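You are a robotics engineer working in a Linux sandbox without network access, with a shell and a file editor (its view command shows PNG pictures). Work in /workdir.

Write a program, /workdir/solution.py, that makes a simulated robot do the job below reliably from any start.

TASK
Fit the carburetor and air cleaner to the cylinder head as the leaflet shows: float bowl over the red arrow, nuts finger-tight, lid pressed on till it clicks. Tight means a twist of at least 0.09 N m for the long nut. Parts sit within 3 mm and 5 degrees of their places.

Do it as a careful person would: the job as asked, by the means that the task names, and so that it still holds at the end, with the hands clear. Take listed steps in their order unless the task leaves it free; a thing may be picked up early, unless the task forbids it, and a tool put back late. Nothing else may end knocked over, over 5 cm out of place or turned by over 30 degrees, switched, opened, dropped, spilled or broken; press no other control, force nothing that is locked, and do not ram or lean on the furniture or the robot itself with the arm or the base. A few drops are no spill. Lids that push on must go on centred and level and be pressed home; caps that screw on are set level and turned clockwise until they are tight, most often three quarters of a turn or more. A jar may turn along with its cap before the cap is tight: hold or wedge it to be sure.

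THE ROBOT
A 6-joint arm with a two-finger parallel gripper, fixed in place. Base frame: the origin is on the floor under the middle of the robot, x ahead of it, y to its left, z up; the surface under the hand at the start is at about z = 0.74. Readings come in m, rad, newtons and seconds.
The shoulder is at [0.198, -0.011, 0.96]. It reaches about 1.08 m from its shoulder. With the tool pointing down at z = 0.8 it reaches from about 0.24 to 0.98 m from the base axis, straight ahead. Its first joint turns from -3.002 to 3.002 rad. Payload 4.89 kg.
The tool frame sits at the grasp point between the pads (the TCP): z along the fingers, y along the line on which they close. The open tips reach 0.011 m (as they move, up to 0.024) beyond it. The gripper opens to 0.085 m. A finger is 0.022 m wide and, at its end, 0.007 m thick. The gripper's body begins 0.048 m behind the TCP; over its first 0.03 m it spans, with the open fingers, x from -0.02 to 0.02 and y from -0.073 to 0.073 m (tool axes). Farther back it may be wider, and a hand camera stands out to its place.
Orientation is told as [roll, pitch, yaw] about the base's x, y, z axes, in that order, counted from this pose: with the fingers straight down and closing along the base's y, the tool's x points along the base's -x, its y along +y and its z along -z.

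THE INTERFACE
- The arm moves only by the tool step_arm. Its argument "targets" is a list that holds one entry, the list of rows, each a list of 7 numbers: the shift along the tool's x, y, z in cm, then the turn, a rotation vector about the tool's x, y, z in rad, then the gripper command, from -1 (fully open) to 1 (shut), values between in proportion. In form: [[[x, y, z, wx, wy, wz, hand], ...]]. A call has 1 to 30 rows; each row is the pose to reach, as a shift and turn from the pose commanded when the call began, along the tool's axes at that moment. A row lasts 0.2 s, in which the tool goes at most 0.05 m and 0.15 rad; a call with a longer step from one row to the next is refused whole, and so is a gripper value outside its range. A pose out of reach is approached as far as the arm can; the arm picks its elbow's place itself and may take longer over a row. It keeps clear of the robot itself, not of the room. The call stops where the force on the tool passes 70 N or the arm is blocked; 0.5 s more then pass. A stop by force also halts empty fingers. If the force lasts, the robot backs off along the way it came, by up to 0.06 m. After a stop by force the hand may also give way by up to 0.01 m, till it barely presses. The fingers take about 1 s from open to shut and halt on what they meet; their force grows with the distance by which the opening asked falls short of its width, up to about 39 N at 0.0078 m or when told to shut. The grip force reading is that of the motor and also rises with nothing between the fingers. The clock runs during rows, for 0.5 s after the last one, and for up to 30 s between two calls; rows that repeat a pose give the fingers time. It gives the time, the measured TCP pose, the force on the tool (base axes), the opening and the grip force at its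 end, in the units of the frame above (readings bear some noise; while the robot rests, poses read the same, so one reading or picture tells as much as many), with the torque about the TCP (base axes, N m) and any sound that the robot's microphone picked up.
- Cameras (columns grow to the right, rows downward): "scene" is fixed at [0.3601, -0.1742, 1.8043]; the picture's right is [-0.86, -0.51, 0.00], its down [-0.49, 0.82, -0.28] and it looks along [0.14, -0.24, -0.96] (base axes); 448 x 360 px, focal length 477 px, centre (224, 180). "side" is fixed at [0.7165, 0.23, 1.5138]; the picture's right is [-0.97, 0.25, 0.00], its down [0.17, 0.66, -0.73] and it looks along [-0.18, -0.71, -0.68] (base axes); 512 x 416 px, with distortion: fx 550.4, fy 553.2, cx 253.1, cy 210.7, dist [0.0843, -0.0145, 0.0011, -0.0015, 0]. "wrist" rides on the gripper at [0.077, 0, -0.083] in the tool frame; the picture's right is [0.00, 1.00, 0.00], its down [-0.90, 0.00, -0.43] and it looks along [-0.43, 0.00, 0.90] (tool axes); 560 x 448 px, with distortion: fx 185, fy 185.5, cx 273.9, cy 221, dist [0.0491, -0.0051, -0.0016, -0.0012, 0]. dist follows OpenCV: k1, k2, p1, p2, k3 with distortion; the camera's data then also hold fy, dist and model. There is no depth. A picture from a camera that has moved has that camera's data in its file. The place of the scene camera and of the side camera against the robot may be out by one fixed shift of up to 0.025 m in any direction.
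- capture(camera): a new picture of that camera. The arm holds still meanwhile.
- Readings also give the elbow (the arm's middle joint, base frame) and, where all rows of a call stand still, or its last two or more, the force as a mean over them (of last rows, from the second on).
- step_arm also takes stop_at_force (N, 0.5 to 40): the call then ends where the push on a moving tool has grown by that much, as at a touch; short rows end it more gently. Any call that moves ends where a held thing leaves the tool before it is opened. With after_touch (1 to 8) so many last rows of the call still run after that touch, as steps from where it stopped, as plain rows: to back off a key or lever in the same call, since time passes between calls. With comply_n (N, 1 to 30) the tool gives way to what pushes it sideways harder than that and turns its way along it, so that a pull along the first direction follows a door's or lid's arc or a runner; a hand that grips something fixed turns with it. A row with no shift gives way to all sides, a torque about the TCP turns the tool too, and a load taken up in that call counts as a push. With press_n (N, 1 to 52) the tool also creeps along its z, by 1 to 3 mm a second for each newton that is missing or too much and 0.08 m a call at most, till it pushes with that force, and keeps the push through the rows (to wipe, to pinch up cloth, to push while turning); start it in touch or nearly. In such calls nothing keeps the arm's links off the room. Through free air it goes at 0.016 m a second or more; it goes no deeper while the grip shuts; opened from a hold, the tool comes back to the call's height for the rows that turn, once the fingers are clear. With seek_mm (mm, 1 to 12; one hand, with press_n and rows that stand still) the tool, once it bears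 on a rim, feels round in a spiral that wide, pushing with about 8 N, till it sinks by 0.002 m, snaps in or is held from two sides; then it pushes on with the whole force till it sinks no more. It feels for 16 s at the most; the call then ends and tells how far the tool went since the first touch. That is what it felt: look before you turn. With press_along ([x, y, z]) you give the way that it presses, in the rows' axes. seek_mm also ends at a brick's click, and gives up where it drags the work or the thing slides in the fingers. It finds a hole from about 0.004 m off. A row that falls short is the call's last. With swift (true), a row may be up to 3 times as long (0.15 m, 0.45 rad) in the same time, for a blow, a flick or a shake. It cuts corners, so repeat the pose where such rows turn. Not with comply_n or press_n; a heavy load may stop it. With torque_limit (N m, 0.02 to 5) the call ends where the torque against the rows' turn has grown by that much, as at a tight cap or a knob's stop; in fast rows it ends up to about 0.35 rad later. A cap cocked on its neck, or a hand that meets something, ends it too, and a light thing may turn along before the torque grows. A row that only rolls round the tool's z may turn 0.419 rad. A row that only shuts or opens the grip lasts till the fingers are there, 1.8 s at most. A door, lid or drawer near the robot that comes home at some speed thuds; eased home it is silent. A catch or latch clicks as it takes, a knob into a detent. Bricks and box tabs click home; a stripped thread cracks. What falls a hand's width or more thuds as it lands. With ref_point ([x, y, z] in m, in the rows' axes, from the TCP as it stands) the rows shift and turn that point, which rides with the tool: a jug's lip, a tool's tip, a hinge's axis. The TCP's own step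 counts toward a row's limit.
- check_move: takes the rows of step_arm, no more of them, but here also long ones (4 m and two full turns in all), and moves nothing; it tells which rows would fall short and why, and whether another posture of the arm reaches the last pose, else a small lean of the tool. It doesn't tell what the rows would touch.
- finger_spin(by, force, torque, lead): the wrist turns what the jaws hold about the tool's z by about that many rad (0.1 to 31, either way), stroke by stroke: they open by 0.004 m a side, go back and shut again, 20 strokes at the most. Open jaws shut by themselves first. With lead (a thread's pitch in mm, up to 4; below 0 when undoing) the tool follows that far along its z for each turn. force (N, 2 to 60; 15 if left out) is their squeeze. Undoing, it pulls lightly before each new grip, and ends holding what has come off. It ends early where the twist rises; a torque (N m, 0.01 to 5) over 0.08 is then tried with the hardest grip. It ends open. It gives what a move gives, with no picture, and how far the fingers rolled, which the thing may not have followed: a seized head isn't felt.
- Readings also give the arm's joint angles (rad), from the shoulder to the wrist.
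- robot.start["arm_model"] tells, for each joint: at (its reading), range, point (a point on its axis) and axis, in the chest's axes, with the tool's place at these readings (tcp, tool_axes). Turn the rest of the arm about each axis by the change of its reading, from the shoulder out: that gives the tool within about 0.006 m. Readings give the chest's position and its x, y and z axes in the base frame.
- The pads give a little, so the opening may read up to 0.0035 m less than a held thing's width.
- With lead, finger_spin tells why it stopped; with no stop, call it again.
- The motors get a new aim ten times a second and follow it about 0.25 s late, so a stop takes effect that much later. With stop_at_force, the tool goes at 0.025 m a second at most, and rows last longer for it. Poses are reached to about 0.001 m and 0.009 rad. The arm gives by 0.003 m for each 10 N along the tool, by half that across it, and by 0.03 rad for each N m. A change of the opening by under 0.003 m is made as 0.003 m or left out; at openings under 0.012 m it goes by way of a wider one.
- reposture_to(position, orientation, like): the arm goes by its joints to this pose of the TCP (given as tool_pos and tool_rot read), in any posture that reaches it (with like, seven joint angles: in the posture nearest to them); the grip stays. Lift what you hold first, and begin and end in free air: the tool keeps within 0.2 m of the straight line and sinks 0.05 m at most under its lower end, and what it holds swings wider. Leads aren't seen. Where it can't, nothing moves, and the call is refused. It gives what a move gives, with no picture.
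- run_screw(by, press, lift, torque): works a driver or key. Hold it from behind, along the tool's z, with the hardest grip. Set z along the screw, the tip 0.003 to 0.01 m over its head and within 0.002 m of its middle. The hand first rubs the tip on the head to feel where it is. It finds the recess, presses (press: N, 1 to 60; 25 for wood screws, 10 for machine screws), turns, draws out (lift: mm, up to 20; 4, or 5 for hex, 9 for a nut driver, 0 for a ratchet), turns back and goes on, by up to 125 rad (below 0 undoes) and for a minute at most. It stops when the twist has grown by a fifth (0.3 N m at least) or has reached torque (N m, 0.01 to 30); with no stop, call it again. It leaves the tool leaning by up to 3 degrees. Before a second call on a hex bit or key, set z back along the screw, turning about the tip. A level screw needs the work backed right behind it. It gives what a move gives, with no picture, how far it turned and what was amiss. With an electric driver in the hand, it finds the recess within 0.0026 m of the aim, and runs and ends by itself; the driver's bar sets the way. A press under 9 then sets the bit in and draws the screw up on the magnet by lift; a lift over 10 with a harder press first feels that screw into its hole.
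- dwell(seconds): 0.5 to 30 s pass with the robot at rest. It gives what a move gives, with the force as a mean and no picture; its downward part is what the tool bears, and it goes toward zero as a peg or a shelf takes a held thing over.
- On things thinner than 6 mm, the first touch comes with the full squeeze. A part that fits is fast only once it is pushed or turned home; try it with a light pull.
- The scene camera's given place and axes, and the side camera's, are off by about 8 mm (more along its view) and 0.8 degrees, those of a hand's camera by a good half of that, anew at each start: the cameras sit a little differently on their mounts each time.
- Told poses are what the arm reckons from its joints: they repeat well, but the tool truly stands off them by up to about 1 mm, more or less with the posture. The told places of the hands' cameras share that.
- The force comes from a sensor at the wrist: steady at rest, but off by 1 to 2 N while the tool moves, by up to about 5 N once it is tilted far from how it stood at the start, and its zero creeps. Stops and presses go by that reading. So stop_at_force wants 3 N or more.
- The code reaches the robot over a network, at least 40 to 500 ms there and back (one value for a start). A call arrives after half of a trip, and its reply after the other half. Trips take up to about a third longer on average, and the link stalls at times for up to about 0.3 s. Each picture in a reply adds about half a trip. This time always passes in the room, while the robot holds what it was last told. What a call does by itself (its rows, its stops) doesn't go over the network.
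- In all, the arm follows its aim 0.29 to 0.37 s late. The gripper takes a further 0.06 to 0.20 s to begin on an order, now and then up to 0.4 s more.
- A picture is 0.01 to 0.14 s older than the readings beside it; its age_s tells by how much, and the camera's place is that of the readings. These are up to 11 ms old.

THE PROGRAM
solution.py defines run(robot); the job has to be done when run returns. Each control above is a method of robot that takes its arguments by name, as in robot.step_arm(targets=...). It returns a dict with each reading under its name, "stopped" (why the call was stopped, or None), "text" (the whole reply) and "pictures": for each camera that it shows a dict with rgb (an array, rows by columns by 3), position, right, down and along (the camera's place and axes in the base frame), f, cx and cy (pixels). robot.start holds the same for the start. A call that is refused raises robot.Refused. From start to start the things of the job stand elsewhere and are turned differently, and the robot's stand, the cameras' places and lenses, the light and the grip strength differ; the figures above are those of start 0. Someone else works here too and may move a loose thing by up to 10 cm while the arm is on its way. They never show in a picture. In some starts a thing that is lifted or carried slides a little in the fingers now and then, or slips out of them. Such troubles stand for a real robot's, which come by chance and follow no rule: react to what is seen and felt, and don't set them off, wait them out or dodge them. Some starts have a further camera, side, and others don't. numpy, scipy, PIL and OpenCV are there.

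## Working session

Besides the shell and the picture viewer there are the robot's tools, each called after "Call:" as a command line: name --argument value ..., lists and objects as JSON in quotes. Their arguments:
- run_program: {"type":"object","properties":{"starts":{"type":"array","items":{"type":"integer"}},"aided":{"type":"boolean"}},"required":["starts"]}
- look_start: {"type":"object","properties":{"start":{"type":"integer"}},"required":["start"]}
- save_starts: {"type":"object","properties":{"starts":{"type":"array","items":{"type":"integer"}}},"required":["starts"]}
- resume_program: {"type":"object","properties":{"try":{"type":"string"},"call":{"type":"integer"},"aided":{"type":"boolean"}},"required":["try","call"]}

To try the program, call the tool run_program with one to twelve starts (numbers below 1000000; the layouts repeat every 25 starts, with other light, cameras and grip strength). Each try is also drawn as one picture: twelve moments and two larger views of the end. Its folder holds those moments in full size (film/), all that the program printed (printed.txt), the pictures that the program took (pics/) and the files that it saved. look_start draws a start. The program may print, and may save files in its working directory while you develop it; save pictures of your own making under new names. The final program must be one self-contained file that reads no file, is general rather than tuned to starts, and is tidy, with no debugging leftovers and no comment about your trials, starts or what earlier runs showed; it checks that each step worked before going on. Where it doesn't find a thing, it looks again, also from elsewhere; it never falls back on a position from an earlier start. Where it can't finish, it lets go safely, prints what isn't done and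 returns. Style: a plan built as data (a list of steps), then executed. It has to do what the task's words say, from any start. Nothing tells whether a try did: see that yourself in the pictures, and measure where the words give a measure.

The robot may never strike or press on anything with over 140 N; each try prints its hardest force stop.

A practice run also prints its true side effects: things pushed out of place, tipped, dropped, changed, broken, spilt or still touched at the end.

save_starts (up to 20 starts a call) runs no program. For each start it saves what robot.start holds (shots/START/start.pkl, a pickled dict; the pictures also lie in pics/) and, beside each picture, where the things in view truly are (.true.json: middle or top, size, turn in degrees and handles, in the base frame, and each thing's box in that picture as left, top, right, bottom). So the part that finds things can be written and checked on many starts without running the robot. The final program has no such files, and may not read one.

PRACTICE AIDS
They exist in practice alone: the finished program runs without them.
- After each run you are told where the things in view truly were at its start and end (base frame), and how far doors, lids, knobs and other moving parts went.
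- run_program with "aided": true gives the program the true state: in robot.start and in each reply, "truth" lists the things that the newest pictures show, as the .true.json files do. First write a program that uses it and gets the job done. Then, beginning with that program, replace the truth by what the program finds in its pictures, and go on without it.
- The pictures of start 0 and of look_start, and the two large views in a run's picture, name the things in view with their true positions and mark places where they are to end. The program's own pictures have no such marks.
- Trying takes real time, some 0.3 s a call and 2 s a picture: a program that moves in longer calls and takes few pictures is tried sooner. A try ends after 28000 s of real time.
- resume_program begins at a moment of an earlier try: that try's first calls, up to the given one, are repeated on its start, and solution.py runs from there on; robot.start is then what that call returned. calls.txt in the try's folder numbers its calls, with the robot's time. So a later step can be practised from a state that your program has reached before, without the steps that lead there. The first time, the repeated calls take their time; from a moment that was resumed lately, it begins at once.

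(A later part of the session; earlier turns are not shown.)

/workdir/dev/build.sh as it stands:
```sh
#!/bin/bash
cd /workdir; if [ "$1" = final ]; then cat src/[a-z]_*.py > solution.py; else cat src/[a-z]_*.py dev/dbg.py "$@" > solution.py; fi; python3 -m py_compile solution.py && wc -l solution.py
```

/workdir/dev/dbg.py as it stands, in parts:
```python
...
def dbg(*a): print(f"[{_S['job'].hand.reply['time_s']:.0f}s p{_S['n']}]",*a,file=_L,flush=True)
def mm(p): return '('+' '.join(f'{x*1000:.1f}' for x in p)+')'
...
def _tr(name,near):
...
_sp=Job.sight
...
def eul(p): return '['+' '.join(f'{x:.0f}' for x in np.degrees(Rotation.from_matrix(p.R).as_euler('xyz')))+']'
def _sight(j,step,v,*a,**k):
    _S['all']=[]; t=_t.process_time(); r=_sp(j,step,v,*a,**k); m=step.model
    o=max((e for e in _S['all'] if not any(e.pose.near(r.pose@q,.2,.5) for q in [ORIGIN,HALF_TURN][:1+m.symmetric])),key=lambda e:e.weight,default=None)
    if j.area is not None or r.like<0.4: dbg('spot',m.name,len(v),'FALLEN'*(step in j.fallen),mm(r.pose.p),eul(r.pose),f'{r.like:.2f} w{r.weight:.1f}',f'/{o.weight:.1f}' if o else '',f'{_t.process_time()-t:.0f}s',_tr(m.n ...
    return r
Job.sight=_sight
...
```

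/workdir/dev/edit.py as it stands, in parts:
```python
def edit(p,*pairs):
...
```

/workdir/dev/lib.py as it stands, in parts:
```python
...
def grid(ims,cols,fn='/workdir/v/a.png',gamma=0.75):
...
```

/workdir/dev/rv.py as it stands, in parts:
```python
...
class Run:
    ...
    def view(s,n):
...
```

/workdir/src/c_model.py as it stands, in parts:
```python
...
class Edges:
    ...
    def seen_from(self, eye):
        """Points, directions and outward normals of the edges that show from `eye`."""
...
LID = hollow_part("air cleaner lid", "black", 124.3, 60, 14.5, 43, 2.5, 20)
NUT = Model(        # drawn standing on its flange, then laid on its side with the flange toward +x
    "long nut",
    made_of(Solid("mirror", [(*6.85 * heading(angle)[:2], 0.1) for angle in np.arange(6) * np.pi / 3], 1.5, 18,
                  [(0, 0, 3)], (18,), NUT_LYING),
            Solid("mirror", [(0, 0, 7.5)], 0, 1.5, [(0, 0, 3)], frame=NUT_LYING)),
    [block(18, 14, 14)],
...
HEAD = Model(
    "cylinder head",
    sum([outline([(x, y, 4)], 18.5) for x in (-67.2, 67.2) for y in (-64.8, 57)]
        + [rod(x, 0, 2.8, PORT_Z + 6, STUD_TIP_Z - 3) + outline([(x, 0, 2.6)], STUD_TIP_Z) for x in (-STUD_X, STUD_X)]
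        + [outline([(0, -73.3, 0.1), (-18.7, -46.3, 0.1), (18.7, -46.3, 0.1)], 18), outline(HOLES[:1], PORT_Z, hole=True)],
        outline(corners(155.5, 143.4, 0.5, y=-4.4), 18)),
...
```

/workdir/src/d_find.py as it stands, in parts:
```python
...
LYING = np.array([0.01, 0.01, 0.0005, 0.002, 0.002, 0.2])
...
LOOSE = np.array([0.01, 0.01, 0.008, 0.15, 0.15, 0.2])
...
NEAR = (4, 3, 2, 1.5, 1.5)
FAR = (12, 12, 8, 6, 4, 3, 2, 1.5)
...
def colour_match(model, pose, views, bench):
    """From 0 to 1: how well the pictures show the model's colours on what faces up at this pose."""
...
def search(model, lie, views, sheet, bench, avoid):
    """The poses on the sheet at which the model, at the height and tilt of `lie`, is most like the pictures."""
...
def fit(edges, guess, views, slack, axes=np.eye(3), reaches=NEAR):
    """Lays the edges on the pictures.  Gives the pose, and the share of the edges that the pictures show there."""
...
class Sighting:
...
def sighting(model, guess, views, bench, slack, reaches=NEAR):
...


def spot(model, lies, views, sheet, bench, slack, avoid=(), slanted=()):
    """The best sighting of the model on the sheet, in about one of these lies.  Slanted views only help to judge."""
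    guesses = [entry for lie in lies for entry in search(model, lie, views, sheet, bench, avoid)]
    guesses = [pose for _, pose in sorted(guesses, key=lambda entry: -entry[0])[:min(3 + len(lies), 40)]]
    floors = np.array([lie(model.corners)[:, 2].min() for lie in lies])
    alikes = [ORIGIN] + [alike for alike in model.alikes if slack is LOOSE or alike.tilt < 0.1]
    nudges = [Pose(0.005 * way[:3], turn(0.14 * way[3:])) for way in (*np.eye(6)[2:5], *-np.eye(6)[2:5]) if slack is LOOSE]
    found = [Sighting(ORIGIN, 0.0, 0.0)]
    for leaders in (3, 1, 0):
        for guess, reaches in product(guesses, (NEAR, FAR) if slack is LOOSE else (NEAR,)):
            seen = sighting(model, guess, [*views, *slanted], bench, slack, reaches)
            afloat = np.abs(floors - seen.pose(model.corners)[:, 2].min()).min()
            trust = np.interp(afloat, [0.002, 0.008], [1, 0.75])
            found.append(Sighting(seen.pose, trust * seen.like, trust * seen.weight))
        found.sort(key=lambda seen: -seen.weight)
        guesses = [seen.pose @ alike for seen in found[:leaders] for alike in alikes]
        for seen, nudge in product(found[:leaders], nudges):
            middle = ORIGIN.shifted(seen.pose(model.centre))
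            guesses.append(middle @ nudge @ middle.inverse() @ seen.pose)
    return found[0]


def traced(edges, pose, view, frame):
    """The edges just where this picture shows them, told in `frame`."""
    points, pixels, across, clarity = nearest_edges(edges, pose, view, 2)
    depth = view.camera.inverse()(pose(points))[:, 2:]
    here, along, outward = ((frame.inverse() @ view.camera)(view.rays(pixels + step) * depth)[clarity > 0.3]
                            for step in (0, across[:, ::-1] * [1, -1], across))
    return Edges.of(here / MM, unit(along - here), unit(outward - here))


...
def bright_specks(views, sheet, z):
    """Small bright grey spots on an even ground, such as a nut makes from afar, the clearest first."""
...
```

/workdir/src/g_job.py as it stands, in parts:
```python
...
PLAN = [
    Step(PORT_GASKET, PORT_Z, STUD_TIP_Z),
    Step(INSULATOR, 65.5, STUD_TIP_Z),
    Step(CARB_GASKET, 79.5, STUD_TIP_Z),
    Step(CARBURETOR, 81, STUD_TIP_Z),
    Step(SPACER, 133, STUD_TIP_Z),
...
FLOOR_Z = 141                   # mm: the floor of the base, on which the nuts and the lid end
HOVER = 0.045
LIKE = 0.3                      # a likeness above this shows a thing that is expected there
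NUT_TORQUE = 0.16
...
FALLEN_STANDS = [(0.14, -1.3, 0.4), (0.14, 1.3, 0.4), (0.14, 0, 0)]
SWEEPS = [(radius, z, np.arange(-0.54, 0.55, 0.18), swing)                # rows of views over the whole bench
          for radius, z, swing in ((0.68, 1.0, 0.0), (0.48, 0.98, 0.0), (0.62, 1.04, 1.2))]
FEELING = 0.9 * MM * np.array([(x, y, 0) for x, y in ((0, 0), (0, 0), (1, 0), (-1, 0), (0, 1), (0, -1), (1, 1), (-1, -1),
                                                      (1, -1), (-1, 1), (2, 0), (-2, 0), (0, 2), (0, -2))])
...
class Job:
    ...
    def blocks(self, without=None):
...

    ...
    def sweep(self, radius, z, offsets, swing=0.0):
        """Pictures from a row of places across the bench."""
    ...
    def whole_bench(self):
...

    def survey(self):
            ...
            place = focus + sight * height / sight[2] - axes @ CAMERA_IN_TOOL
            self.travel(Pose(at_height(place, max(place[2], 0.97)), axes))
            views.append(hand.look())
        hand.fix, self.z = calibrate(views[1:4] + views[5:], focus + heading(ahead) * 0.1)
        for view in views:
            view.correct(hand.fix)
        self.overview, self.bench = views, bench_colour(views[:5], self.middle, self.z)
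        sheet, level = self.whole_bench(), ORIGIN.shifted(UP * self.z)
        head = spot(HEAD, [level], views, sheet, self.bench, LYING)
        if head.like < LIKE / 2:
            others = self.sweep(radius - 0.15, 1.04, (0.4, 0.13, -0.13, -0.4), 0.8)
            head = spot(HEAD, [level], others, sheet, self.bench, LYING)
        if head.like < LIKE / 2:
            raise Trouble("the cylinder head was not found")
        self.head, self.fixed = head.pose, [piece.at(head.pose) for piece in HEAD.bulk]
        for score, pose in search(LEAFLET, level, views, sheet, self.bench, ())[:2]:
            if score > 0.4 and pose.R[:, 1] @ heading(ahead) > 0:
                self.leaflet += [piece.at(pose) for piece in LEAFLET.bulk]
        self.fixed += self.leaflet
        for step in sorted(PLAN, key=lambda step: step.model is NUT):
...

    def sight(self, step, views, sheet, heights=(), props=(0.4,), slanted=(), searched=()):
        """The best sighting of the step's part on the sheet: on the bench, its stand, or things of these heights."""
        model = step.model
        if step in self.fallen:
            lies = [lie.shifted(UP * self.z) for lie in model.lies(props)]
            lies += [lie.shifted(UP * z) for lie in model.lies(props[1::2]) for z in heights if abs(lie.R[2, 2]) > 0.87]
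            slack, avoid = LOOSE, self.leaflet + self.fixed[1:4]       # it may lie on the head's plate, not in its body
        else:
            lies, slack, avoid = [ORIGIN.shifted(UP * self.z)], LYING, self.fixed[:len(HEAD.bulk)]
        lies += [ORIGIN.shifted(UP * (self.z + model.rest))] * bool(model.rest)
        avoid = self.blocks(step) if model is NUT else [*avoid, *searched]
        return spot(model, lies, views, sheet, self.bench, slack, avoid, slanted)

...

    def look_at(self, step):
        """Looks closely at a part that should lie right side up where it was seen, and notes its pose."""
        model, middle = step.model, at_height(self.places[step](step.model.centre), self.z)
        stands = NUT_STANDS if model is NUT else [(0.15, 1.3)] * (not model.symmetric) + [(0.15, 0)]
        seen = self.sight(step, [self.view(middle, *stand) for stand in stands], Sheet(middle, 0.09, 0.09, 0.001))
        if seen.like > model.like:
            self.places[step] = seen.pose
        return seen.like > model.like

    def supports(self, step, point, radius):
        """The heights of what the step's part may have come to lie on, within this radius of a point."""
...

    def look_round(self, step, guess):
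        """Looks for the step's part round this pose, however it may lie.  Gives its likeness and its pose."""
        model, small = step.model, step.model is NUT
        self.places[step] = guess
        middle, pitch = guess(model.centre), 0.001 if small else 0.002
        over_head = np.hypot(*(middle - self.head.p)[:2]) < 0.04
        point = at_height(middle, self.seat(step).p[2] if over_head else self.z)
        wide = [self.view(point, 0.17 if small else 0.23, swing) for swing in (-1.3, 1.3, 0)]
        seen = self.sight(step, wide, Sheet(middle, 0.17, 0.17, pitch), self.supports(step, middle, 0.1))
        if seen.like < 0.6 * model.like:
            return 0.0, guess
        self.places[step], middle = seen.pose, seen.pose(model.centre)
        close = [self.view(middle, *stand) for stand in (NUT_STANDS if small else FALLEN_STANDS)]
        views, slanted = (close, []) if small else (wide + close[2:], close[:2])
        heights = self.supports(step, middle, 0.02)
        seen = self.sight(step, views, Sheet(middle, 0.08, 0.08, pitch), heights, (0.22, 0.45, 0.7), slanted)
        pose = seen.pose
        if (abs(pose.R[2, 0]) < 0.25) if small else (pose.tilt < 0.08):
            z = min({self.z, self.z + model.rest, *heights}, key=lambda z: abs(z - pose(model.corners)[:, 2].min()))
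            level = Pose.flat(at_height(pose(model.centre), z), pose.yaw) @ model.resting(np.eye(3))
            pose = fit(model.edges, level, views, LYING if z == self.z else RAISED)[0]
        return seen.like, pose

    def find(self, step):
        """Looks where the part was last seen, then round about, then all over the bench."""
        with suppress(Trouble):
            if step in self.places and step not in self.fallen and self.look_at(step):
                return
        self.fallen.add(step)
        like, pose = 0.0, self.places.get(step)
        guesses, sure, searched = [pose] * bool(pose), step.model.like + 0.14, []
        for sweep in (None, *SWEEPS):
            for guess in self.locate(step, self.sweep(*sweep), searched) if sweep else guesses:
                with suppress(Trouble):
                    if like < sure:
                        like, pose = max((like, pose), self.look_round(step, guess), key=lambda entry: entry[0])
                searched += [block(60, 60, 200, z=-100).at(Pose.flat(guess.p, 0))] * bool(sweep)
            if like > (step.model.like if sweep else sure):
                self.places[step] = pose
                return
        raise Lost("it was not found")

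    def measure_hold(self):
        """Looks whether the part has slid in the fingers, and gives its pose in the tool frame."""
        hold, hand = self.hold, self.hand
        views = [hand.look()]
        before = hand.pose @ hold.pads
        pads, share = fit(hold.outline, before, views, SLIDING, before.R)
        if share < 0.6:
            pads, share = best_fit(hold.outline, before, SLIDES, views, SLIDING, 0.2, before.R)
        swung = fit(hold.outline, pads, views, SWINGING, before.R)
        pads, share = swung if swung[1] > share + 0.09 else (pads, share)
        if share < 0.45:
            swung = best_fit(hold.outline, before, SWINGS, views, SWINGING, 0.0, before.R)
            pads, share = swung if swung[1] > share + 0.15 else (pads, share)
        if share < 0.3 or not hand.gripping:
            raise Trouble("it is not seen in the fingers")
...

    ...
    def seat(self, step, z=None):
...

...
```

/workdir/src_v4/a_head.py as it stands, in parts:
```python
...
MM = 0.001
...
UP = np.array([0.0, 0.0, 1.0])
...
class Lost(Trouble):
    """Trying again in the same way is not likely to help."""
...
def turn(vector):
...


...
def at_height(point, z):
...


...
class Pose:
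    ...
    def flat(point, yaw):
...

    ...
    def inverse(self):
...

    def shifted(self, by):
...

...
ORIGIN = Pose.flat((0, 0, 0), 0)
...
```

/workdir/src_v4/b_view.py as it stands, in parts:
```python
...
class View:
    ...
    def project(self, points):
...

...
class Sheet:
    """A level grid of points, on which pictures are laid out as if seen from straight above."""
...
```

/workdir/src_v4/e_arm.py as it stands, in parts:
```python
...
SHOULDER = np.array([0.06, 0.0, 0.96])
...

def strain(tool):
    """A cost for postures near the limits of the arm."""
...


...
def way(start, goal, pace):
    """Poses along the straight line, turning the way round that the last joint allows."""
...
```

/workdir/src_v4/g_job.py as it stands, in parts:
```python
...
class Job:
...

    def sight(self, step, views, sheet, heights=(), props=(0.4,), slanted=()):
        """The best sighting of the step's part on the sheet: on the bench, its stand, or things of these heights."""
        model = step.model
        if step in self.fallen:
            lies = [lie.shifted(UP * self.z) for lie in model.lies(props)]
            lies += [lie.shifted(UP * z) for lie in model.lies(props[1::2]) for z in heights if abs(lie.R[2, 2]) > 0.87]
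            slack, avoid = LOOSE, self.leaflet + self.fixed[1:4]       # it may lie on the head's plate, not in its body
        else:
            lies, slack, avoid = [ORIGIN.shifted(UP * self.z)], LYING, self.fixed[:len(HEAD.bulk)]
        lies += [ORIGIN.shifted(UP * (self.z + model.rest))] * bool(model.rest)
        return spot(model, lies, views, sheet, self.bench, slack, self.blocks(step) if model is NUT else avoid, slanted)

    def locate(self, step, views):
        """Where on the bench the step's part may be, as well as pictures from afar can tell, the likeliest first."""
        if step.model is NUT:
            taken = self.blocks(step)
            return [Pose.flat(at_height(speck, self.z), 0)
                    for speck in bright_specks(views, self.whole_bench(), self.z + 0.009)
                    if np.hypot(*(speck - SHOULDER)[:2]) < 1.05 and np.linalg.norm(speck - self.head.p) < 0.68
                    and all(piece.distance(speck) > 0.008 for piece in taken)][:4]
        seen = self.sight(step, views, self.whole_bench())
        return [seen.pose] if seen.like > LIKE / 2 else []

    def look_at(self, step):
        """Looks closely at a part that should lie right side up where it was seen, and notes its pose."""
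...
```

Call:
run_program --starts '[19,20,21,22]' --aided true

```text
start 19: the program ran to its end; ended at 1351 s after 538 calls; force stops 0; side effects: none; picture: runs/052_start19/film.png
truly, at the start (base frame, m): port gasket middle [0.859, -0.223, 0.755], turned -133.0 degrees; insulator block middle [0.894, -0.035, 0.747], turned -15.0 degrees; carburetor gasket middle [0.906, -0.268, 0.755], turned -133.0 degrees; carburetor middle [0.826, -0.341, 0.766], turned -102.0 degrees; spacer plate middle [0.953, -0.312, 0.756], turned -133.0 degrees; air cleaner base middle [0.572, -0.53, 0.746], turned -50.0 degrees; pleated filter middle [0.672, -0.6, 0.754], turned -146.0 degrees; foam pad middle [0.787, -0.484, 0.744], turned 11.0 degrees; long nut middle [0.394, -0.269, 0.747], turned -166.0 degrees; long nut middle [0.652, -0.521, 0.747], turned -131.0 degrees; air cleaner lid middle [0.532, -0.689, 0.761], turned -81.0 degrees
truly, at the end (base frame, m): port gasket middle [0.718, -0.293, 0.805], turned -135.0 degrees; insulator block middle [0.726, -0.303, 0.812], turned -135.0 degrees; carburetor gasket middle [0.717, -0.294, 0.82], turned 45.0 degrees; carburetor middle [0.707, -0.287, 0.847], turned -135.0 degrees; spacer plate middle [0.717, -0.294, 0.875], turned 45.0 degrees; air cleaner base middle [0.718, -0.294, 0.883], turned 45.0 degrees; pleated filter middle [0.717, -0.294, 0.895], turned -135.0 degrees; foam pad middle [0.718, -0.293, 0.913], turned 46.0 degrees; long nut middle [0.733, -0.278, 0.89], turned 109.0 degrees; long nut middle [0.703, -0.309, 0.89], turned 125.0 degrees; air cleaner lid middle [0.718, -0.294, 0.902], turned 45.0 degrees; gasket stand middle [0.906, -0.268, 0.747], turned -133.0 degrees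; carburetor leaflet middle [0.904, -0.593, 0.873], turned -135.0 degrees
port gasket: fitted
insulator block: fitted
carburetor gasket: fitted
carburetor: fitted
spacer plate: fitted
air cleaner base: fitted
long nut: fitted
long nut: fitted
pleated filter: fitted
foam pad: fitted
air cleaner lid: fitted

start 20: the program ran to its end; ended at 1397 s after 563 calls; force stops 0; side effects: none; picture: runs/052_start20/film.png
truly, at the start (base frame, m): port gasket middle [0.724, -0.268, 0.755], turned -113.0 degrees; insulator block middle [0.942, -0.276, 0.747], turned 127.0 degrees; carburetor gasket middle [0.783, -0.294, 0.755], turned -113.0 degrees; carburetor middle [1.004, -0.36, 0.766], turned 109.0 degrees; spacer plate middle [0.843, -0.32, 0.756], turned -113.0 degrees; air cleaner base middle [0.489, -0.389, 0.746], turned 21.0 degrees; pleated filter middle [0.418, -0.826, 0.754], turned 8.0 degrees; foam pad middle [0.302, -0.61, 0.744], turned -127.0 degrees; long nut middle [0.33, -0.516, 0.747], turned -147.0 degrees; long nut middle [0.566, -0.773, 0.747], turned -86.0 degrees; air cleaner lid middle [0.538, -0.625, 0.761], turned 60.0 degrees
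truly, at the end (base frame, m): port gasket middle [0.647, -0.435, 0.805], turned -135.0 degrees; insulator block middle [0.656, -0.444, 0.812], turned -135.0 degrees; carburetor gasket middle [0.647, -0.435, 0.82], turned -136.0 degrees; carburetor middle [0.637, -0.428, 0.847], turned -135.0 degrees; spacer plate middle [0.647, -0.435, 0.875], turned -135.0 degrees; air cleaner base middle [0.647, -0.435, 0.883], turned -136.0 degrees; pleated filter middle [0.647, -0.435, 0.895], turned -135.0 degrees; foam pad middle [0.647, -0.435, 0.913], turned -135.0 degrees; long nut middle [0.662, -0.42, 0.89], turned 93.0 degrees; long nut middle [0.632, -0.45, 0.89], turned 110.0 degrees; air cleaner lid middle [0.647, -0.435, 0.902], turned 45.0 degrees; gasket stand middle [0.783, -0.294, 0.747], turned -113.0 degrees; carburetor leaflet middle [0.861, -0.659, 0.873], turned -138.0 degrees
port gasket: fitted
insulator block: fitted
carburetor gasket: fitted
carburetor: fitted
spacer plate: fitted
air cleaner base: fitted
long nut: fitted
long nut: fitted
pleated filter: fitted
foam pad: fitted
air cleaner lid: fitted

start 21: the program ran to its end; ended at 1256 s after 522 calls; force stops 0; side effects: none; picture: runs/052_start21/film.png
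truly, at the start (base frame, m): port gasket middle [0.59, -0.051, 0.755], turned -78.0 degrees; insulator block middle [0.372, -0.173, 0.747], turned -65.0 degrees; carburetor gasket middle [0.653, -0.038, 0.755], turned -78.0 degrees; carburetor middle [0.504, 0.158, 0.766], turned 136.0 degrees; spacer plate middle [0.717, -0.025, 0.756], turned -78.0 degrees; air cleaner base middle [0.411, -0.467, 0.746], turned 142.0 degrees; pleated filter middle [0.705, -0.538, 0.754], turned -170.0 degrees; foam pad middle [0.693, -0.423, 0.744], turned 172.0 degrees; long nut middle [0.536, -0.386, 0.747], turned -64.0 degrees; long nut middle [0.722, -0.613, 0.747], turned 115.0 degrees; air cleaner lid middle [0.689, -0.194, 0.761], turned -71.0 degrees; gasket stand middle [0.653, -0.038, 0.747], turned -78.0 degrees
truly, at the end (base frame, m): port gasket middle [0.565, -0.199, 0.805], turned -90.0 degrees; insulator block middle [0.577, -0.2, 0.812], turned -91.0 degrees; carburetor gasket middle [0.565, -0.2, 0.82], turned -91.0 degrees; carburetor middle [0.552, -0.203, 0.847], turned -90.0 degrees; spacer plate middle [0.565, -0.2, 0.875], turned -90.0 degrees; air cleaner base middle [0.565, -0.2, 0.883], turned 91.0 degrees; pleated filter middle [0.565, -0.201, 0.895], turned 91.0 degrees; foam pad middle [0.565, -0.2, 0.913], turned 91.0 degrees; long nut middle [0.565, -0.178, 0.89], turned 39.0 degrees; long nut middle [0.565, -0.221, 0.89], turned 62.0 degrees; air cleaner lid middle [0.565, -0.2, 0.902], turned -89.0 degrees; gasket stand middle [0.653, -0.038, 0.747], turned -78.0 degrees; carburetor leaflet middle [0.907, -0.285, 0.873], turned -92.0 degrees
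port gasket: fitted
insulator block: fitted
carburetor gasket: fitted
carburetor: fitted
spacer plate: fitted
air cleaner base: fitted
long nut: fitted
long nut: fitted
pleated filter: fitted
foam pad: fitted
air cleaner lid: fitted

start 22: the program ran to its end; ended at 2097 s after 671 calls; force stops 0; side effects: none; picture: runs/052_start22/film.png
truly, at the start (base frame, m): port gasket middle [0.591, -0.175, 0.755], turned -98.0 degrees; insulator block middle [0.667, -0.009, 0.747], turned 58.0 degrees; carburetor gasket middle [0.656, -0.185, 0.755], turned -98.0 degrees; carburetor middle [0.863, -0.161, 0.766], turned 49.0 degrees; spacer plate middle [0.72, -0.194, 0.756], turned -98.0 degrees; air cleaner base middle [0.176, -0.555, 0.746], turned 9.0 degrees; pleated filter middle [0.36, -0.746, 0.754], turned -127.0 degrees; foam pad middle [0.499, -0.394, 0.744], turned 137.0 degrees; long nut middle [0.412, -0.434, 0.747], turned -107.0 degrees; long nut middle [0.46, -0.477, 0.747], turned -27.0 degrees; air cleaner lid middle [0.551, -0.589, 0.761], turned -132.0 degrees; gasket stand middle [0.655, -0.184, 0.747], turned -98.0 degrees
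truly, at the end (base frame, m): port gasket middle [0.612, -0.329, 0.805], turned -135.0 degrees; insulator block middle [0.621, -0.338, 0.812], turned -135.0 degrees; carburetor gasket middle [0.612, -0.329, 0.82], turned -135.0 degrees; carburetor middle [0.601, -0.322, 0.847], turned -135.0 degrees; spacer plate middle [0.612, -0.329, 0.875], turned -136.0 degrees; air cleaner base middle [0.611, -0.329, 0.883], turned -135.0 degrees; pleated filter middle [0.611, -0.33, 0.895], turned 45.0 degrees; foam pad middle [0.611, -0.329, 0.913], turned 45.0 degrees; long nut middle [0.627, -0.314, 0.89], turned 63.0 degrees; long nut middle [0.596, -0.344, 0.89], turned 96.0 degrees; air cleaner lid middle [0.286, -0.263, 0.761], turned -174.0 degrees; hank of rope middle [1.174, -0.297, 0.784], turned -129.0 degrees; hub cap middle [1.015, -0.032, 0.754], turned -135.0 degrees; carburetor leaflet middle [0.828, -0.578, 0.873], turned -131.0 degrees; axle nut middle [0.969, 0.057, 0.746], turned -123.0 degrees; gasket stand middle [0.655, -0.185, 0.747], turned -98.0 degrees
port gasket: fitted
insulator block: fitted
carburetor gasket: fitted
carburetor: fitted
spacer plate: fitted
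air cleaner base: fitted
long nut: fitted
long nut: fitted
pleated filter: fitted
foam pad: fitted
air cleaner lid: it slipped in the fingers
air cleaner lid: it is no longer where it was seen
air cleaner lid: it was not found
air cleaner lid: it cannot be reached
Stopped: the air cleaner lid could not be fitted.  Not done: air cleaner lid.
```

```bash
cd /workdir; sed -n '/SEATED foam/,$p' runs/052_start22/dbg.txt | cut -c1-170 | grep -v "creep free"; for s in 19 20 21 22; do echo $s $(grep -c "creep TOUCH" runs/052_start$s/dbg.txt); done
```

```text
[1308s p105]   SEATED foam pad (0.4 -0.2 169.5) rv(-0.001 0.003 3.131) 0.73 TRUE (611 -329 913) y45 t0
[1315s p106] spot air cleaner lid 1  (550.5 -589.9 739.8) [-0 0 48] 0.81 w11.6  1s TRUE (551 -589 761) y-132 t0
[1315s p106]   choose (True, 0.06, 0.06, 'lean', 0.0)
[1324s p107]    there (550.8 -589.5 739.9) rv(-0.001 -0.000 0.837) 0.50 
[1332s p108]    there (551.2 -588.9 739.6) rv(-0.001 -0.000 0.839) 0.58 
[1335s p108]    grip 0.056 -> 0.06 17.9 [0.1, 1.7, -0.1]
[1338s p110]    hold (-0.0 -0.0) -0.001 share 0.80 0.80 n=110 TRUE (0.0 0.3 22.1) tilt 0
[1346s p110]     reply: stopped in row 11: the held thing left the t thud  (117.9 23.1 241.8) [0.2, 0.3, 0.2] 0.0556
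[1346s p110] !! TROUBLE move it slipped in the fingers
[1346s p110]   recover air cleaner lid held (544.4 -429.2 1020.8)
[1348s p110]    grip 0.056 -> 0.0556 0.1 [0.1, 0.6, -0.1]
[1350s p110]    grip 0.056 -> 0.0556 0.0 [0.4, 0.4, 0.3]
[1352s p110]    grip 0.056 -> 0.0556 0.1 [0.1, 0.5, -0.1]
[1355s p110]    grip 0.071 -> 0.0708 0.2 [0.5, 0.6, 0.0]
[1355s p110]   let go (117.7 23.1 241.6) rv(-0.004 -0.001 -1.663) base (0.8 0.3 136.7)
[1374s p113] spot air cleaner lid 3 FALLEN (681.9 -600.9 806.1) [179 23 -43] 0.30 w9.5 /6.1 34s TRUE (286 -263 761) y-174 t0
[1409s p116] spot air cleaner lid 4 FALLEN (658.6 -589.3 781.8) [5 34 -31] 0.37 w13.7 /10.9 51s TRUE (286 -263 761) y-174 t0
[1463s p123] spot air cleaner lid 7 FALLEN (659.8 -618.1 792.2) [136 18 33] 0.26 w13.1 /15.3 173s TRUE (286 -263 761) y-174 t0
[1498s p126] spot air cleaner lid 3 FALLEN (690.9 -577.7 777.3) [103 -0 -131] 0.34 w11.1 /9.1 25s TRUE (286 -263 761) y-174 t0
[1550s p129] spot air cleaner lid 4 FALLEN (700.7 -594.9 796.0) [-154 3 48] 0.18 w8.1 /6.3 38s TRUE (286 -263 761) y-174 t0
[1550s p129]   choose (False, 2.07, 0.06, 'lean', 0.07) RESCUE (-4.0 -0.0 27.4) slope 0.07
[1586s p130]    NOT THERE (658.9 -589.2 781.7) rv(0.247 0.552 -0.558) 0.14 TRUE (286 -263 761) y-174 t0
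[1586s p130] !! TROUBLE take it is no longer where it was seen
[1586s p130]   recover air cleaner lid  (665.7 -600.3 851.8)
[1602s p133] spot air cleaner lid 3 FALLEN (722.4 -614.2 789.8) [-173 4 49] 0.18 w5.6 /4.8 27s TRUE (286 -263 761) y-174 t0
[1632s p136] spot air cleaner lid 4 FALLEN (710.4 -615.0 795.4) [178 -10 60] 0.21 w9.2 /9.5 52s TRUE (286 -263 761) y-174 t0
[1684s p143] spot air cleaner lid 7 FALLEN (659.4 -618.4 792.0) [136 18 33] 0.26 w13.0 /15.0 180s TRUE (286 -263 761) y-174 t0
[1719s p146] spot air cleaner lid 3 FALLEN (701.6 -595.8 794.1) [-154 4 48] 0.27 w8.6 /10.4 25s TRUE (286 -263 761) y-174 t0
[1749s p149] spot air cleaner lid 4 FALLEN (670.8 -633.8 789.6) [-156 -0 49] 0.20 w8.9 /7.8 51s TRUE (286 -263 761) y-174 t0
[1804s p156] spot air cleaner lid 7 FALLEN (285.4 -263.7 739.7) [1 -0 6] 0.79 w30.2 /24.7 180s TRUE (286 -263 761) y-174 t0
[1849s p159] spot air cleaner lid 3 FALLEN (163.7 -155.3 769.4) [92 0 -90] 0.48 w15.4 /14.8 22s TRUE (286 -263 761) y-174 t0
[1876s p160] !! TROUBLE look_round there is no place to look from
[1901s p167] spot air cleaner lid 7 FALLEN (285.7 -265.2 782.6) [-178 0 6] 0.79 w38.7 /34.9 152s TRUE (286 -263 761) y-174 t0
[1946s p170] spot air cleaner lid 3 FALLEN (163.7 -155.4 769.4) [92 0 -90] 0.45 w14.7 /14.5 22s TRUE (286 -263 761) y-174 t0
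[1975s p171] !! TROUBLE look_round there is no place to look from
[1975s p171] !! TROUBLE find it was not found
[1975s p171]   recover air cleaner lid  (208.1 -94.0 976.3)
[1979s p172] !! TROUBLE look_round there is no place to look from
[2004s p179] spot air cleaner lid 7 FALLEN (1072.0 -325.0 805.0) [-175 20 19] 0.32 w15.1 /15.1 145s TRUE (286 -263 761) y-174 t0
[2041s p182] spot air cleaner lid 3 FALLEN (1121.6 -336.5 783.3) [180 2 40] 0.29 w9.1 /7.7 20s TRUE (286 -263 761) y-174 t0
[2064s p185] spot air cleaner lid 4 FALLEN (1106.2 -334.1 792.5) [-155 -3 44] 0.28 w12.7 /12.8 33s TRUE (286 -263 761) y-174 t0
[2064s p185]   NO GRASP
[2064s p185] !! TROUBLE way_out it cannot be reached
[2064s p185]   recover air cleaner lid  (996.8 -298.1 947.3)
[2097s p185] !! TROUBLE carry_out the air cleaner lid could not be fitted
19 4
20 2
21 3
22 1
```

```bash
cd /workdir && cat > /tmp/a.py <<'E'
exec(open('/workdir/dev/rv.py').read())
r=Run('/workdir/runs/052_start22')
def E(p,e): return Pose(np.array(p)*MM,Rotation.from_euler('xyz',e,degrees=True).as_matrix())
T=E((285.4,-263.7,739.7),(0,0,6))
ims=[]
def full(v,things):
    im=v.rgb.copy()
    for m,pose,col in things:
        for u in v.project(pose(m.edges.seen_from(pose.inverse()(v.camera.p))[0])):
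            if abs(u).max()<2000: cv2.circle(im,(int(u[0]),int(u[1])),1,col,-1)
    return cv2.resize(im,None,fx=.8,fy=.8,interpolation=cv2.INTER_AREA)
for n in (157,158,159): ims.append(full(r.view(n),[(LID,T,(0,255,0)),(LID,E((163.7,-155.3,769.4),(92,0,-90)),(255,0,0))]))
for n in (114,115,116): ims.append(full(r.view(n),[(LID,E((658.6,-589.3,781.8),(5,34,-31)),(255,0,0))]))
grid(ims,3)
vs=[r.view(n) for n in (157,158,159)]
s=sighting(LID,T,vs,r.bench,LOOSE); print(s.like,s.weight,fit(LID.edges,T,vs,LOOSE)[1],colour_match(LID,T,vs,r.bench),[v.tool.p for v in vs])
E
python3 /tmp/a.py; cat src/b_view.py | sed -n 1,100p
```

```text
0.6143132245186466 14.679386952266155 0.6564304232597351 0.8761759167370584 [array([ 0.2751, -0.2809,  0.8791]), array([ 0.3036, -0.2562,  0.8799]), array([ 0.299 , -0.2797,  0.8798])]
# ---------------------------------------------------------------- pictures

def hand_blocks(opening):
    """Corners of convex blocks that cover what the hand camera sees of the hand (tool frame)."""
    tip, gap = tip_reach(opening) / MM, opening / 2 / MM
    sections = [[(11, gap, gap + 7.5, tip), (11, gap, gap + 14, tip - 38)],
                [(18, gap + 1, gap + 12, tip - 42), (19.5, 6, 22, -62)],
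                [(14, gap + 6, gap + 24, tip - 44), (12, 45, 72, -75)],
                [(18, 0, 30, -50), (38, 0, 42, -85)]]
    for side in (-1, 1):
        for block in sections:
            yield MM * np.array([(x, side * y, z) for half, inner, outer, z in block
                                 for x in (-half, half) for y in (inner, outer)])


def told_place(picture):
    left, _, right = np.linalg.svd(np.column_stack([picture[key] for key in ("right", "down", "along")]))
    return Pose(np.array(picture["position"], float), left @ right)


class View:
    """A picture with its camera.  `fix` is the camera's true offset from its told place."""

    def __init__(self, picture, fix=np.zeros(6), tool=None, opening=0.085):
        self.rgb = np.asarray(picture["rgb"])
        self.log = np.log(self.rgb.astype(np.float32) + 12)
        self.soft = cv2.GaussianBlur(np.sqrt(self.rgb.astype(np.float32) + 12) / 8, (0, 0), 0.6)
        self.told = told_place(picture)
        self.focal = np.array([picture["f"], picture.get("fy", picture["f"])])
        self.centre = np.array([picture["cx"], picture["cy"]]) - 0.5
        self.lens = np.array(picture.get("dist", np.zeros(5)), float)
        self.tool, self.opening = tool, opening
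        self.correct(fix)

    def correct(self, fix):
        self.camera = self.told @ Pose(fix[:3], turn(fix[3:6]))
        self.free = np.zeros(self.rgb.shape[:2], np.uint8)
        self.free[3:-3, 3:-3] = 1
        if self.tool is not None:
            for block in hand_blocks(self.opening):
                share = np.linspace(0, 1, 8)[:, None, None, None]
                edges = (block[:, None] * share + block[None] * (1 - share)).reshape(-1, 3)
                hull = cv2.convexHull(np.round(self.project(self.tool(edges))).astype(np.int32))
                cv2.fillConvexPoly(self.free, hull, 0)
            self.free = cv2.erode(self.free, np.ones((5, 5)))

    def bend(self, x, y):
        k1, k2, p1, p2, k3 = self.lens
        r2 = np.minimum(x * x + y * y, 5)
        gain = 1 + r2 * (k1 + r2 * (k2 + r2 * k3))
        return np.stack([x * gain + 2 * p1 * x * y + p2 * (r2 + 2 * x * x),
                         y * gain + p1 * (r2 + 2 * y * y) + 2 * p2 * x * y], -1)

    def project(self, points):
        local = (np.asarray(points) - self.camera.p) @ self.camera.R
        depth = np.maximum(local[..., 2], 1e-3)
        x, y = np.clip(local[..., 0] / depth, -9, 9), np.clip(local[..., 1] / depth, -9, 9)
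        return self.bend(x, y) * self.focal + self.centre

    def rays(self, pixels):
        target = (np.asarray(pixels, float) - self.centre) / self.focal
        guess = target.copy()
        for _ in range(12):
            guess += target - self.bend(guess[..., 0], guess[..., 1])
        return np.concatenate([guess, np.ones_like(guess[..., :1])], -1)

    @staticmethod
    def sample(image, pixels):
        grid = pixels.astype(np.float32).reshape(len(pixels), -1, 2)
        values = cv2.remap(image, grid[..., 0], grid[..., 1], cv2.INTER_LINEAR)
        return values.reshape(pixels.shape[:-1] + image.shape[2:])

    def sees(self, pixels):
        return self.sample(self.free, pixels) > 0


class Sheet:
    """A level grid of points, on which pictures are laid out as if seen from straight above."""

    def __init__(self, middle, half_x, half_y, step, yaw=0.0):
        self.frame, self.step = Pose.flat(at_height(middle, 0), yaw), step
        self.half = np.array([round(half_x / step), round(half_y / step)])
        self.cells = np.stack(np.meshgrid(*[np.arange(2 * n + 1) for n in self.half]), -1)

    def point(self, cells, z):
        flat = (np.asarray(cells) - self.half) * self.step
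        return self.frame(np.concatenate([flat, np.full_like(flat[..., :1], z)], -1))

    def lay(self, view, z):
        """The picture's log colours on the plane at height z, and how sharply each cell is seen."""
        points = self.point(self.cells, z)
        pixels = view.project(points)
        seen = cv2.erode(view.sees(pixels).astype(np.uint8), np.ones((5, 5)))
        drop = max(view.camera.p[2] - z, 0.0)
        sharpness = view.focal[0] * MM * drop / np.sum((points - view.camera.p) ** 2, -1)
        return view.sample(view.log, pixels), (seen * sharpness).astype(np.float32)


def grain_matches(views, sheet, z, levels):
    """Points of the bench's grain followed from each picture into each other one."""
```

View /workdir/v/a.png

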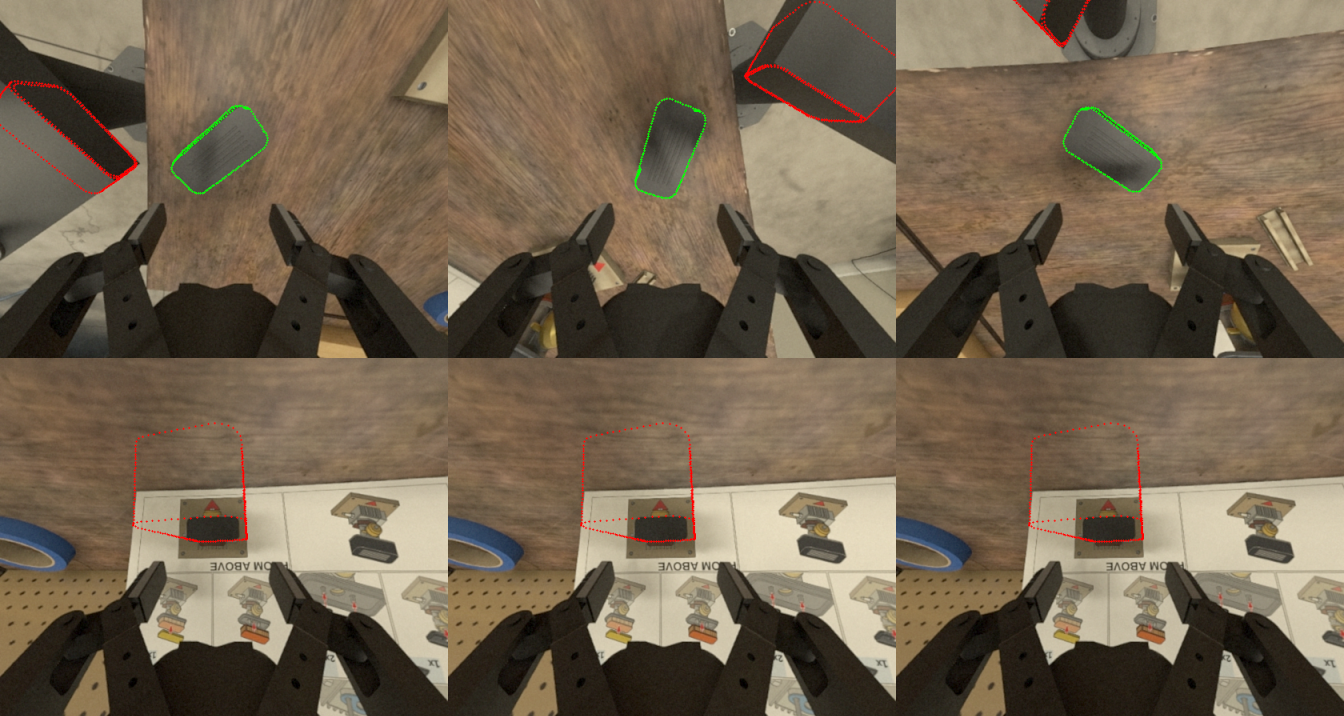

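```bash
cd /workdir && cat > /tmp/a.py <<'E'
exec(open('/workdir/dev/rv.py').read())
import re
MODELS={s.model.name:s.model for s in PLAN}
def E(p,e): return Pose(np.array(p)*MM,Rotation.from_euler('xyz',e,degrees=True).as_matrix())
rows={}; cases=[]
for d in sorted(glob.glob('/workdir/runs/0[3-5]*')):
    if not os.path.exists(d+'/dbg.pkl'): continue
    try: r=Run(d)
    except Exception: continue
    for l in open(d+'/dbg.txt'):
        m_=re.match(r'\[\d+s p(\d+)\] spot (.*?) (\d+) FALLEN \((.*?)\) \[(.*?)\] ([\d.]+).*TRUE \((.*?)\)',l)
        if not m_: continue
        n,name,k=int(m_[1]),m_[2],int(m_[3]); m=MODELS[name]
        if k!=4 and not(name=='long nut' and k==3): continue
        p=E([float(x) for x in m_[4].split()],[float(x) for x in m_[5].split()]); t=np.array([float(x) for x in m_[7].split()])*MM
        vs=[r.view(i) for i in range(n-(5 if k==4 else 2),n+1)]
        p,s=fit(m.edges,p,vs,LOOSE); c=colour_match(m,p,vs,r.bench); e=np.linalg.norm(p(m.centre)-t)
        rows.setdefault((name,e<(.01 if m is NUT else .035)),[]).append(f'{s:.2f}/{c:.2f}')
for k in sorted(rows): print(k[0],'TRUE ' if k[1] else 'false',' '.join(sorted(rows[k])[:22]))
E
python3 /tmp/a.py
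```

```text
air cleaner base TRUE  0.60/0.94 0.61/0.90 0.66/0.94 0.68/0.94
air cleaner lid false 0.29/0.37 0.29/0.46 0.36/0.33 0.37/0.58 0.46/0.74
air cleaner lid TRUE  0.52/0.58 0.56/0.95 0.68/0.94 0.70/1.00 0.75/0.98
carburetor false 0.30/0.73 0.31/0.80 0.31/0.82 0.35/0.77
carburetor TRUE  0.27/0.49 0.29/0.67 0.29/0.73 0.30/0.54 0.30/0.73 0.34/0.78 0.35/0.79 0.38/0.42 0.53/0.75 0.56/0.89 0.63/0.98
carburetor gasket TRUE  0.89/1.00
foam pad TRUE  0.80/1.00 0.87/1.00 0.92/1.00
insulator block TRUE  0.61/0.82 0.65/0.96 0.65/0.97 0.70/0.79 0.71/0.96 0.77/0.81
long nut false 0.36/0.85 0.39/0.85 0.40/0.83 0.47/0.63 0.47/1.00 0.49/0.63 0.52/0.99 0.53/0.93 0.61/0.96 0.64/0.74
long nut TRUE  0.56/0.98 0.58/0.97 0.58/0.97 0.58/0.99 0.59/0.95 0.61/0.97 0.61/0.98 0.62/0.98 0.63/0.97 0.64/0.95 0.64/0.97 0.65/0.88 0.66/0.86 0.66/0.88 0.67/0.97 0.67/0.97 0.69/0.97 0.71/0.96 0.73/0.97 0.73/0.97 0.87/0.95
pleated filter TRUE  0.74/1.00 0.77/0.94 0.77/0.99
port gasket TRUE  0.81/1.00 0.83/1.00 0.83/1.00 0.84/0.99 0.85/1.00 0.85/1.00 0.85/1.00 0.85/1.00 0.85/1.00 0.86/1.00 0.86/1.00 0.87/1.00 0.90/1.00 0.90/1.00 0.90/1.00 0.91/1.00 0.91/1.00 0.92/1.00 0.92/1.00 0.92/1.00 0.92/1.00 0.92/1.00
spacer plate TRUE  0.85/0.99 0.87/1.00 0.87/1.00 0.88/1.00 0.88/1.00 0.89/1.00 0.89/1.00
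```

```bash
cd /workdir && python3 - <<'E'
exec(open('dev/edit.py').read())
edit('src/d_find.py',
(("def spot(","def traced("),
'''def spot(model, lies, views, sheet, bench, slack, avoid=(), slanted=()):
    """Sightings of the model on the sheet, in about one of these lies: the best one at each place, the likeliest first.

    Slanted views only help to judge.
    """
    guesses = [entry for lie in lies for entry in search(model, lie, views, sheet, bench, avoid)]
    guesses = [pose for _, pose in sorted(guesses, key=lambda entry: -entry[0])[:min(3 + len(lies), 40)]]
    floors = np.array([lie(model.corners)[:, 2].min() for lie in lies])
    alikes = [ORIGIN] + [alike for alike in model.alikes if slack is LOOSE or alike.tilt < 0.1]
    nudges = [Pose(0.005 * way[:3], turn(0.14 * way[3:])) for way in (*np.eye(6)[2:5], *-np.eye(6)[2:5]) if slack is LOOSE]
    found = [Sighting(ORIGIN, 0.0, 0.0)]
    for count in (3, 1, 0):
        for guess, reaches in product(guesses, (NEAR, FAR) if slack is LOOSE else (NEAR,)):
            seen = sighting(model, guess, [*views, *slanted], bench, slack, reaches)
            afloat = np.abs(floors - seen.pose(model.corners)[:, 2].min()).min()
            trust = np.interp(afloat, [0.002, 0.008], [1, 0.75])
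            found.append(Sighting(seen.pose, trust * seen.like, trust * seen.weight))
        places = by_place(model, found)
        leaders = [seen.pose for seen in places[0][:count] + [place[0] for place in places[1:count]][:1]]
        guesses = [pose @ alike for pose, alike in product(leaders, alikes)]
        for pose, nudge in product(leaders, nudges):
            middle = ORIGIN.shifted(pose(model.centre))
            guesses.append(middle @ nudge @ middle.inverse() @ pose)
    return [place[0] for place in places]


'''),
("def spot(",'''def by_place(model, sightings):
    """Groups sightings that overlap, each group by weight; the likeliest group first."""
    size, places = np.linalg.norm(model.bulk[0].half), []
    for seen in sorted(sightings, key=lambda seen: -seen.weight):
        near = [place for place in places if np.linalg.norm(place[0].pose(model.centre) - seen.pose(model.centre)) < size]
        (near[0].append(seen) if near else places.append([seen]))
    return sorted(places, key=lambda place: -place[0].like * place[0].weight)


def spot('''),
("        (near[0].append(seen) if near else places.append([seen]))\n","        if near:\n            near[0].append(seen)\n        else:\n            places.append([seen])\n"))
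edit('src/e_arm.py',("def strain(tool):",'''class OutOfReach:
    """What lies too near to the shoulder, or too far from it, for the hand."""

    @staticmethod
    def distance(points):
        radius = np.linalg.norm((points - SHOULDER)[..., :2], axis=-1)
        return np.minimum(radius - 0.25, 1.05 - radius)


def strain(tool):'''))
edit('src/g_job.py',
(("SWEEPS = [","FEELING ="),'''ACROSS = np.arange(-0.54, 0.55, 0.18)
SWEEPS = [[(0.68, 1.0, ACROSS, 0.0), (0.46, 0.98, ACROSS[::-1], 0.0)],          # rows of views over the whole bench
          [(0.4, 1.0, ACROSS, -1.2), (0.66, 1.04, ACROSS[::-1], 1.2)]]
'''),
("head = spot(HEAD, [level], views, sheet, self.bench, LYING)","head = spot(HEAD, [level], views, sheet, self.bench, LYING)[0]"),
("head = spot(HEAD, [level], others, sheet, self.bench, LYING)","head = spot(HEAD, [level], others, sheet, self.bench, LYING)[0]"),
(("    def sight(self","    def look_at("),'''    def sight(self, step, views, sheet, heights=(), props=(0.4,), slanted=()):
        """Sightings of the step's part on the sheet: on the bench, its stand, or things of these heights."""
        model = step.model
        if step in self.fallen:
            lies = [lie.shifted(UP * self.z) for lie in model.lies(props)]
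            lies += [lie.shifted(UP * z) for lie in model.lies(props[1::2]) for z in heights if abs(lie.R[2, 2]) > 0.87]
            slack, avoid = LOOSE, self.leaflet + self.fixed[HEAD_BODY]
        else:
            lies, slack, avoid = [ORIGIN.shifted(UP * self.z)], LYING, self.fixed[:len(HEAD.bulk)]
        lies += [ORIGIN.shifted(UP * (self.z + model.rest))] * bool(model.rest)
        avoid = [OutOfReach, *(self.blocks(step) if model is NUT else avoid)]
        return spot(model, lies, views, sheet, self.bench, slack, avoid, slanted)

    def locate(self, step, views):
        """Where on the bench the step's part may be, as well as pictures from afar can tell, the likeliest first."""
        if step.model is NUT:
            taken = [OutOfReach, *self.blocks(step)]
            return [Pose.flat(at_height(speck, self.z), 0)
                    for speck in bright_specks(views, self.whole_bench(), self.z + 0.009)
                    if np.linalg.norm(speck - self.head.p) < 0.68
                    and all(piece.distance(speck) > 0.008 for piece in taken)][:4]
        return [seen.pose for seen in self.sight(step, views, self.whole_bench())[:2] if seen.like > LIKE / 2]

'''),
("Sheet(middle, 0.09, 0.09, 0.001))\n","Sheet(middle, 0.09, 0.09, 0.001))[0]\n"),
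(("    def look_round(","        if seen.like < 0.6 *"),'''    def look_round(self, step, guess, radius):
        """Looks for the step's part round this pose, however it may lie.  Gives its likeness and its pose."""
        model, small = step.model, step.model is NUT
        self.places[step] = guess
        middle, pitch = guess(model.centre), 0.001 if small else 0.002
        over_head = np.hypot(*(middle - self.head.p)[:2]) < 0.04
        point = at_height(middle, self.seat(step).p[2] if over_head else self.z)
        wide = [self.view(point, 0.17 if small else 0.23, swing) for swing in (-1.3, 1.3, 0)]
        seen = self.sight(step, wide, Sheet(middle, radius, radius, pitch), self.supports(step, middle, 0.1))[0]
'''),
("heights, (0.22, 0.45, 0.7), slanted)\n","heights, (0.22, 0.45, 0.7), slanted)[0]\n"),
(("        like, pose = 0.0, self.places.get(step)","    def measure_hold"),'''        like, pose = 0.0, None
        for radius, guess in self.guesses(step):
            with suppress(Trouble):
                like, pose = max((like, pose), self.look_round(step, guess, radius), key=lambda entry: entry[0])
            if like > step.model.like + 0.14:
                break
        if like < step.model.like:
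            raise Lost("it was not found")
        self.places[step] = pose

    def guesses(self, step):
        """Poses round which to look for the step's part, each with how far round."""
        if step in self.places:
            yield 0.17 if step.model is NUT else 0.21, self.places[step]
        for rows in SWEEPS:
            for guess in self.locate(step, [view for row in rows for view in self.sweep(*row)]):
                yield 0.09, guess

'''),
("HOVER = 0.045\n","HEAD_BODY = slice(1, 4)         # of the head's blocks; a fallen part may lie on its plate or hang on its studs\nHOVER = 0.045\n"))
edit('dev/dbg.py',("r=_sp(j,step,v,*a,**k); m=step.model","R=_sp(j,step,v,*a,**k); r=R[0]; m=step.model"),
("""    if j.area is not None or r.like<0.4: dbg('spot',m.name,len(v),'FALLEN'*(step in j.fallen),mm(r.pose.p),eul(r.pose),f'{r.like:.2f} w{r.weight:.1f}',f'/{o.weight:.1f}' if o else '',f'{_t.process_time()-t:.0f}s',_tr(m.name,r.pose.p))
    return r""","""    if j.area is not None or r.like<0.4: dbg('spot',m.name,len(v),'FALLEN'*(step in j.fallen),mm(r.pose.p),eul(r.pose),f'{r.like:.2f} w{r.weight:.1f}',f'/{o.weight:.1f}' if o else '',f'{_t.process_time()-t:.0f}s',_tr(m.name,r.pose.p))
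    return R"""))
E
dev/build.sh; grep -n "spot(\|\.sight(" dev/*.py | grep -v "^dev/[et][0-9]" | head; grep -n "step_arm\|capture" runs/052_start22/calls.txt | sed -n '1,2p'; awk '$0 ~ /13[34][0-9]\.|135[0-9]\./' runs/052_start22/calls.txt | cut -c1-150 | head -20
```

```text
1954 solution.py
1:1 4.9 s step_arm
2:2 5.1 s capture
501 1330.3 s step_arm
502 1331.7 s step_arm
503 1332.0 s capture
504 1334.8 s step_arm
505 1335.1 s capture
506 1337.6 s step_arm
507 1337.9 s capture
508 1342.5 s step_arm
509 1345.5 s step_arm
510 1347.8 s step_arm
511 1350.2 s step_arm
512 1352.5 s step_arm
513 1355.2 s step_arm
514 1357.4 s step_arm
```

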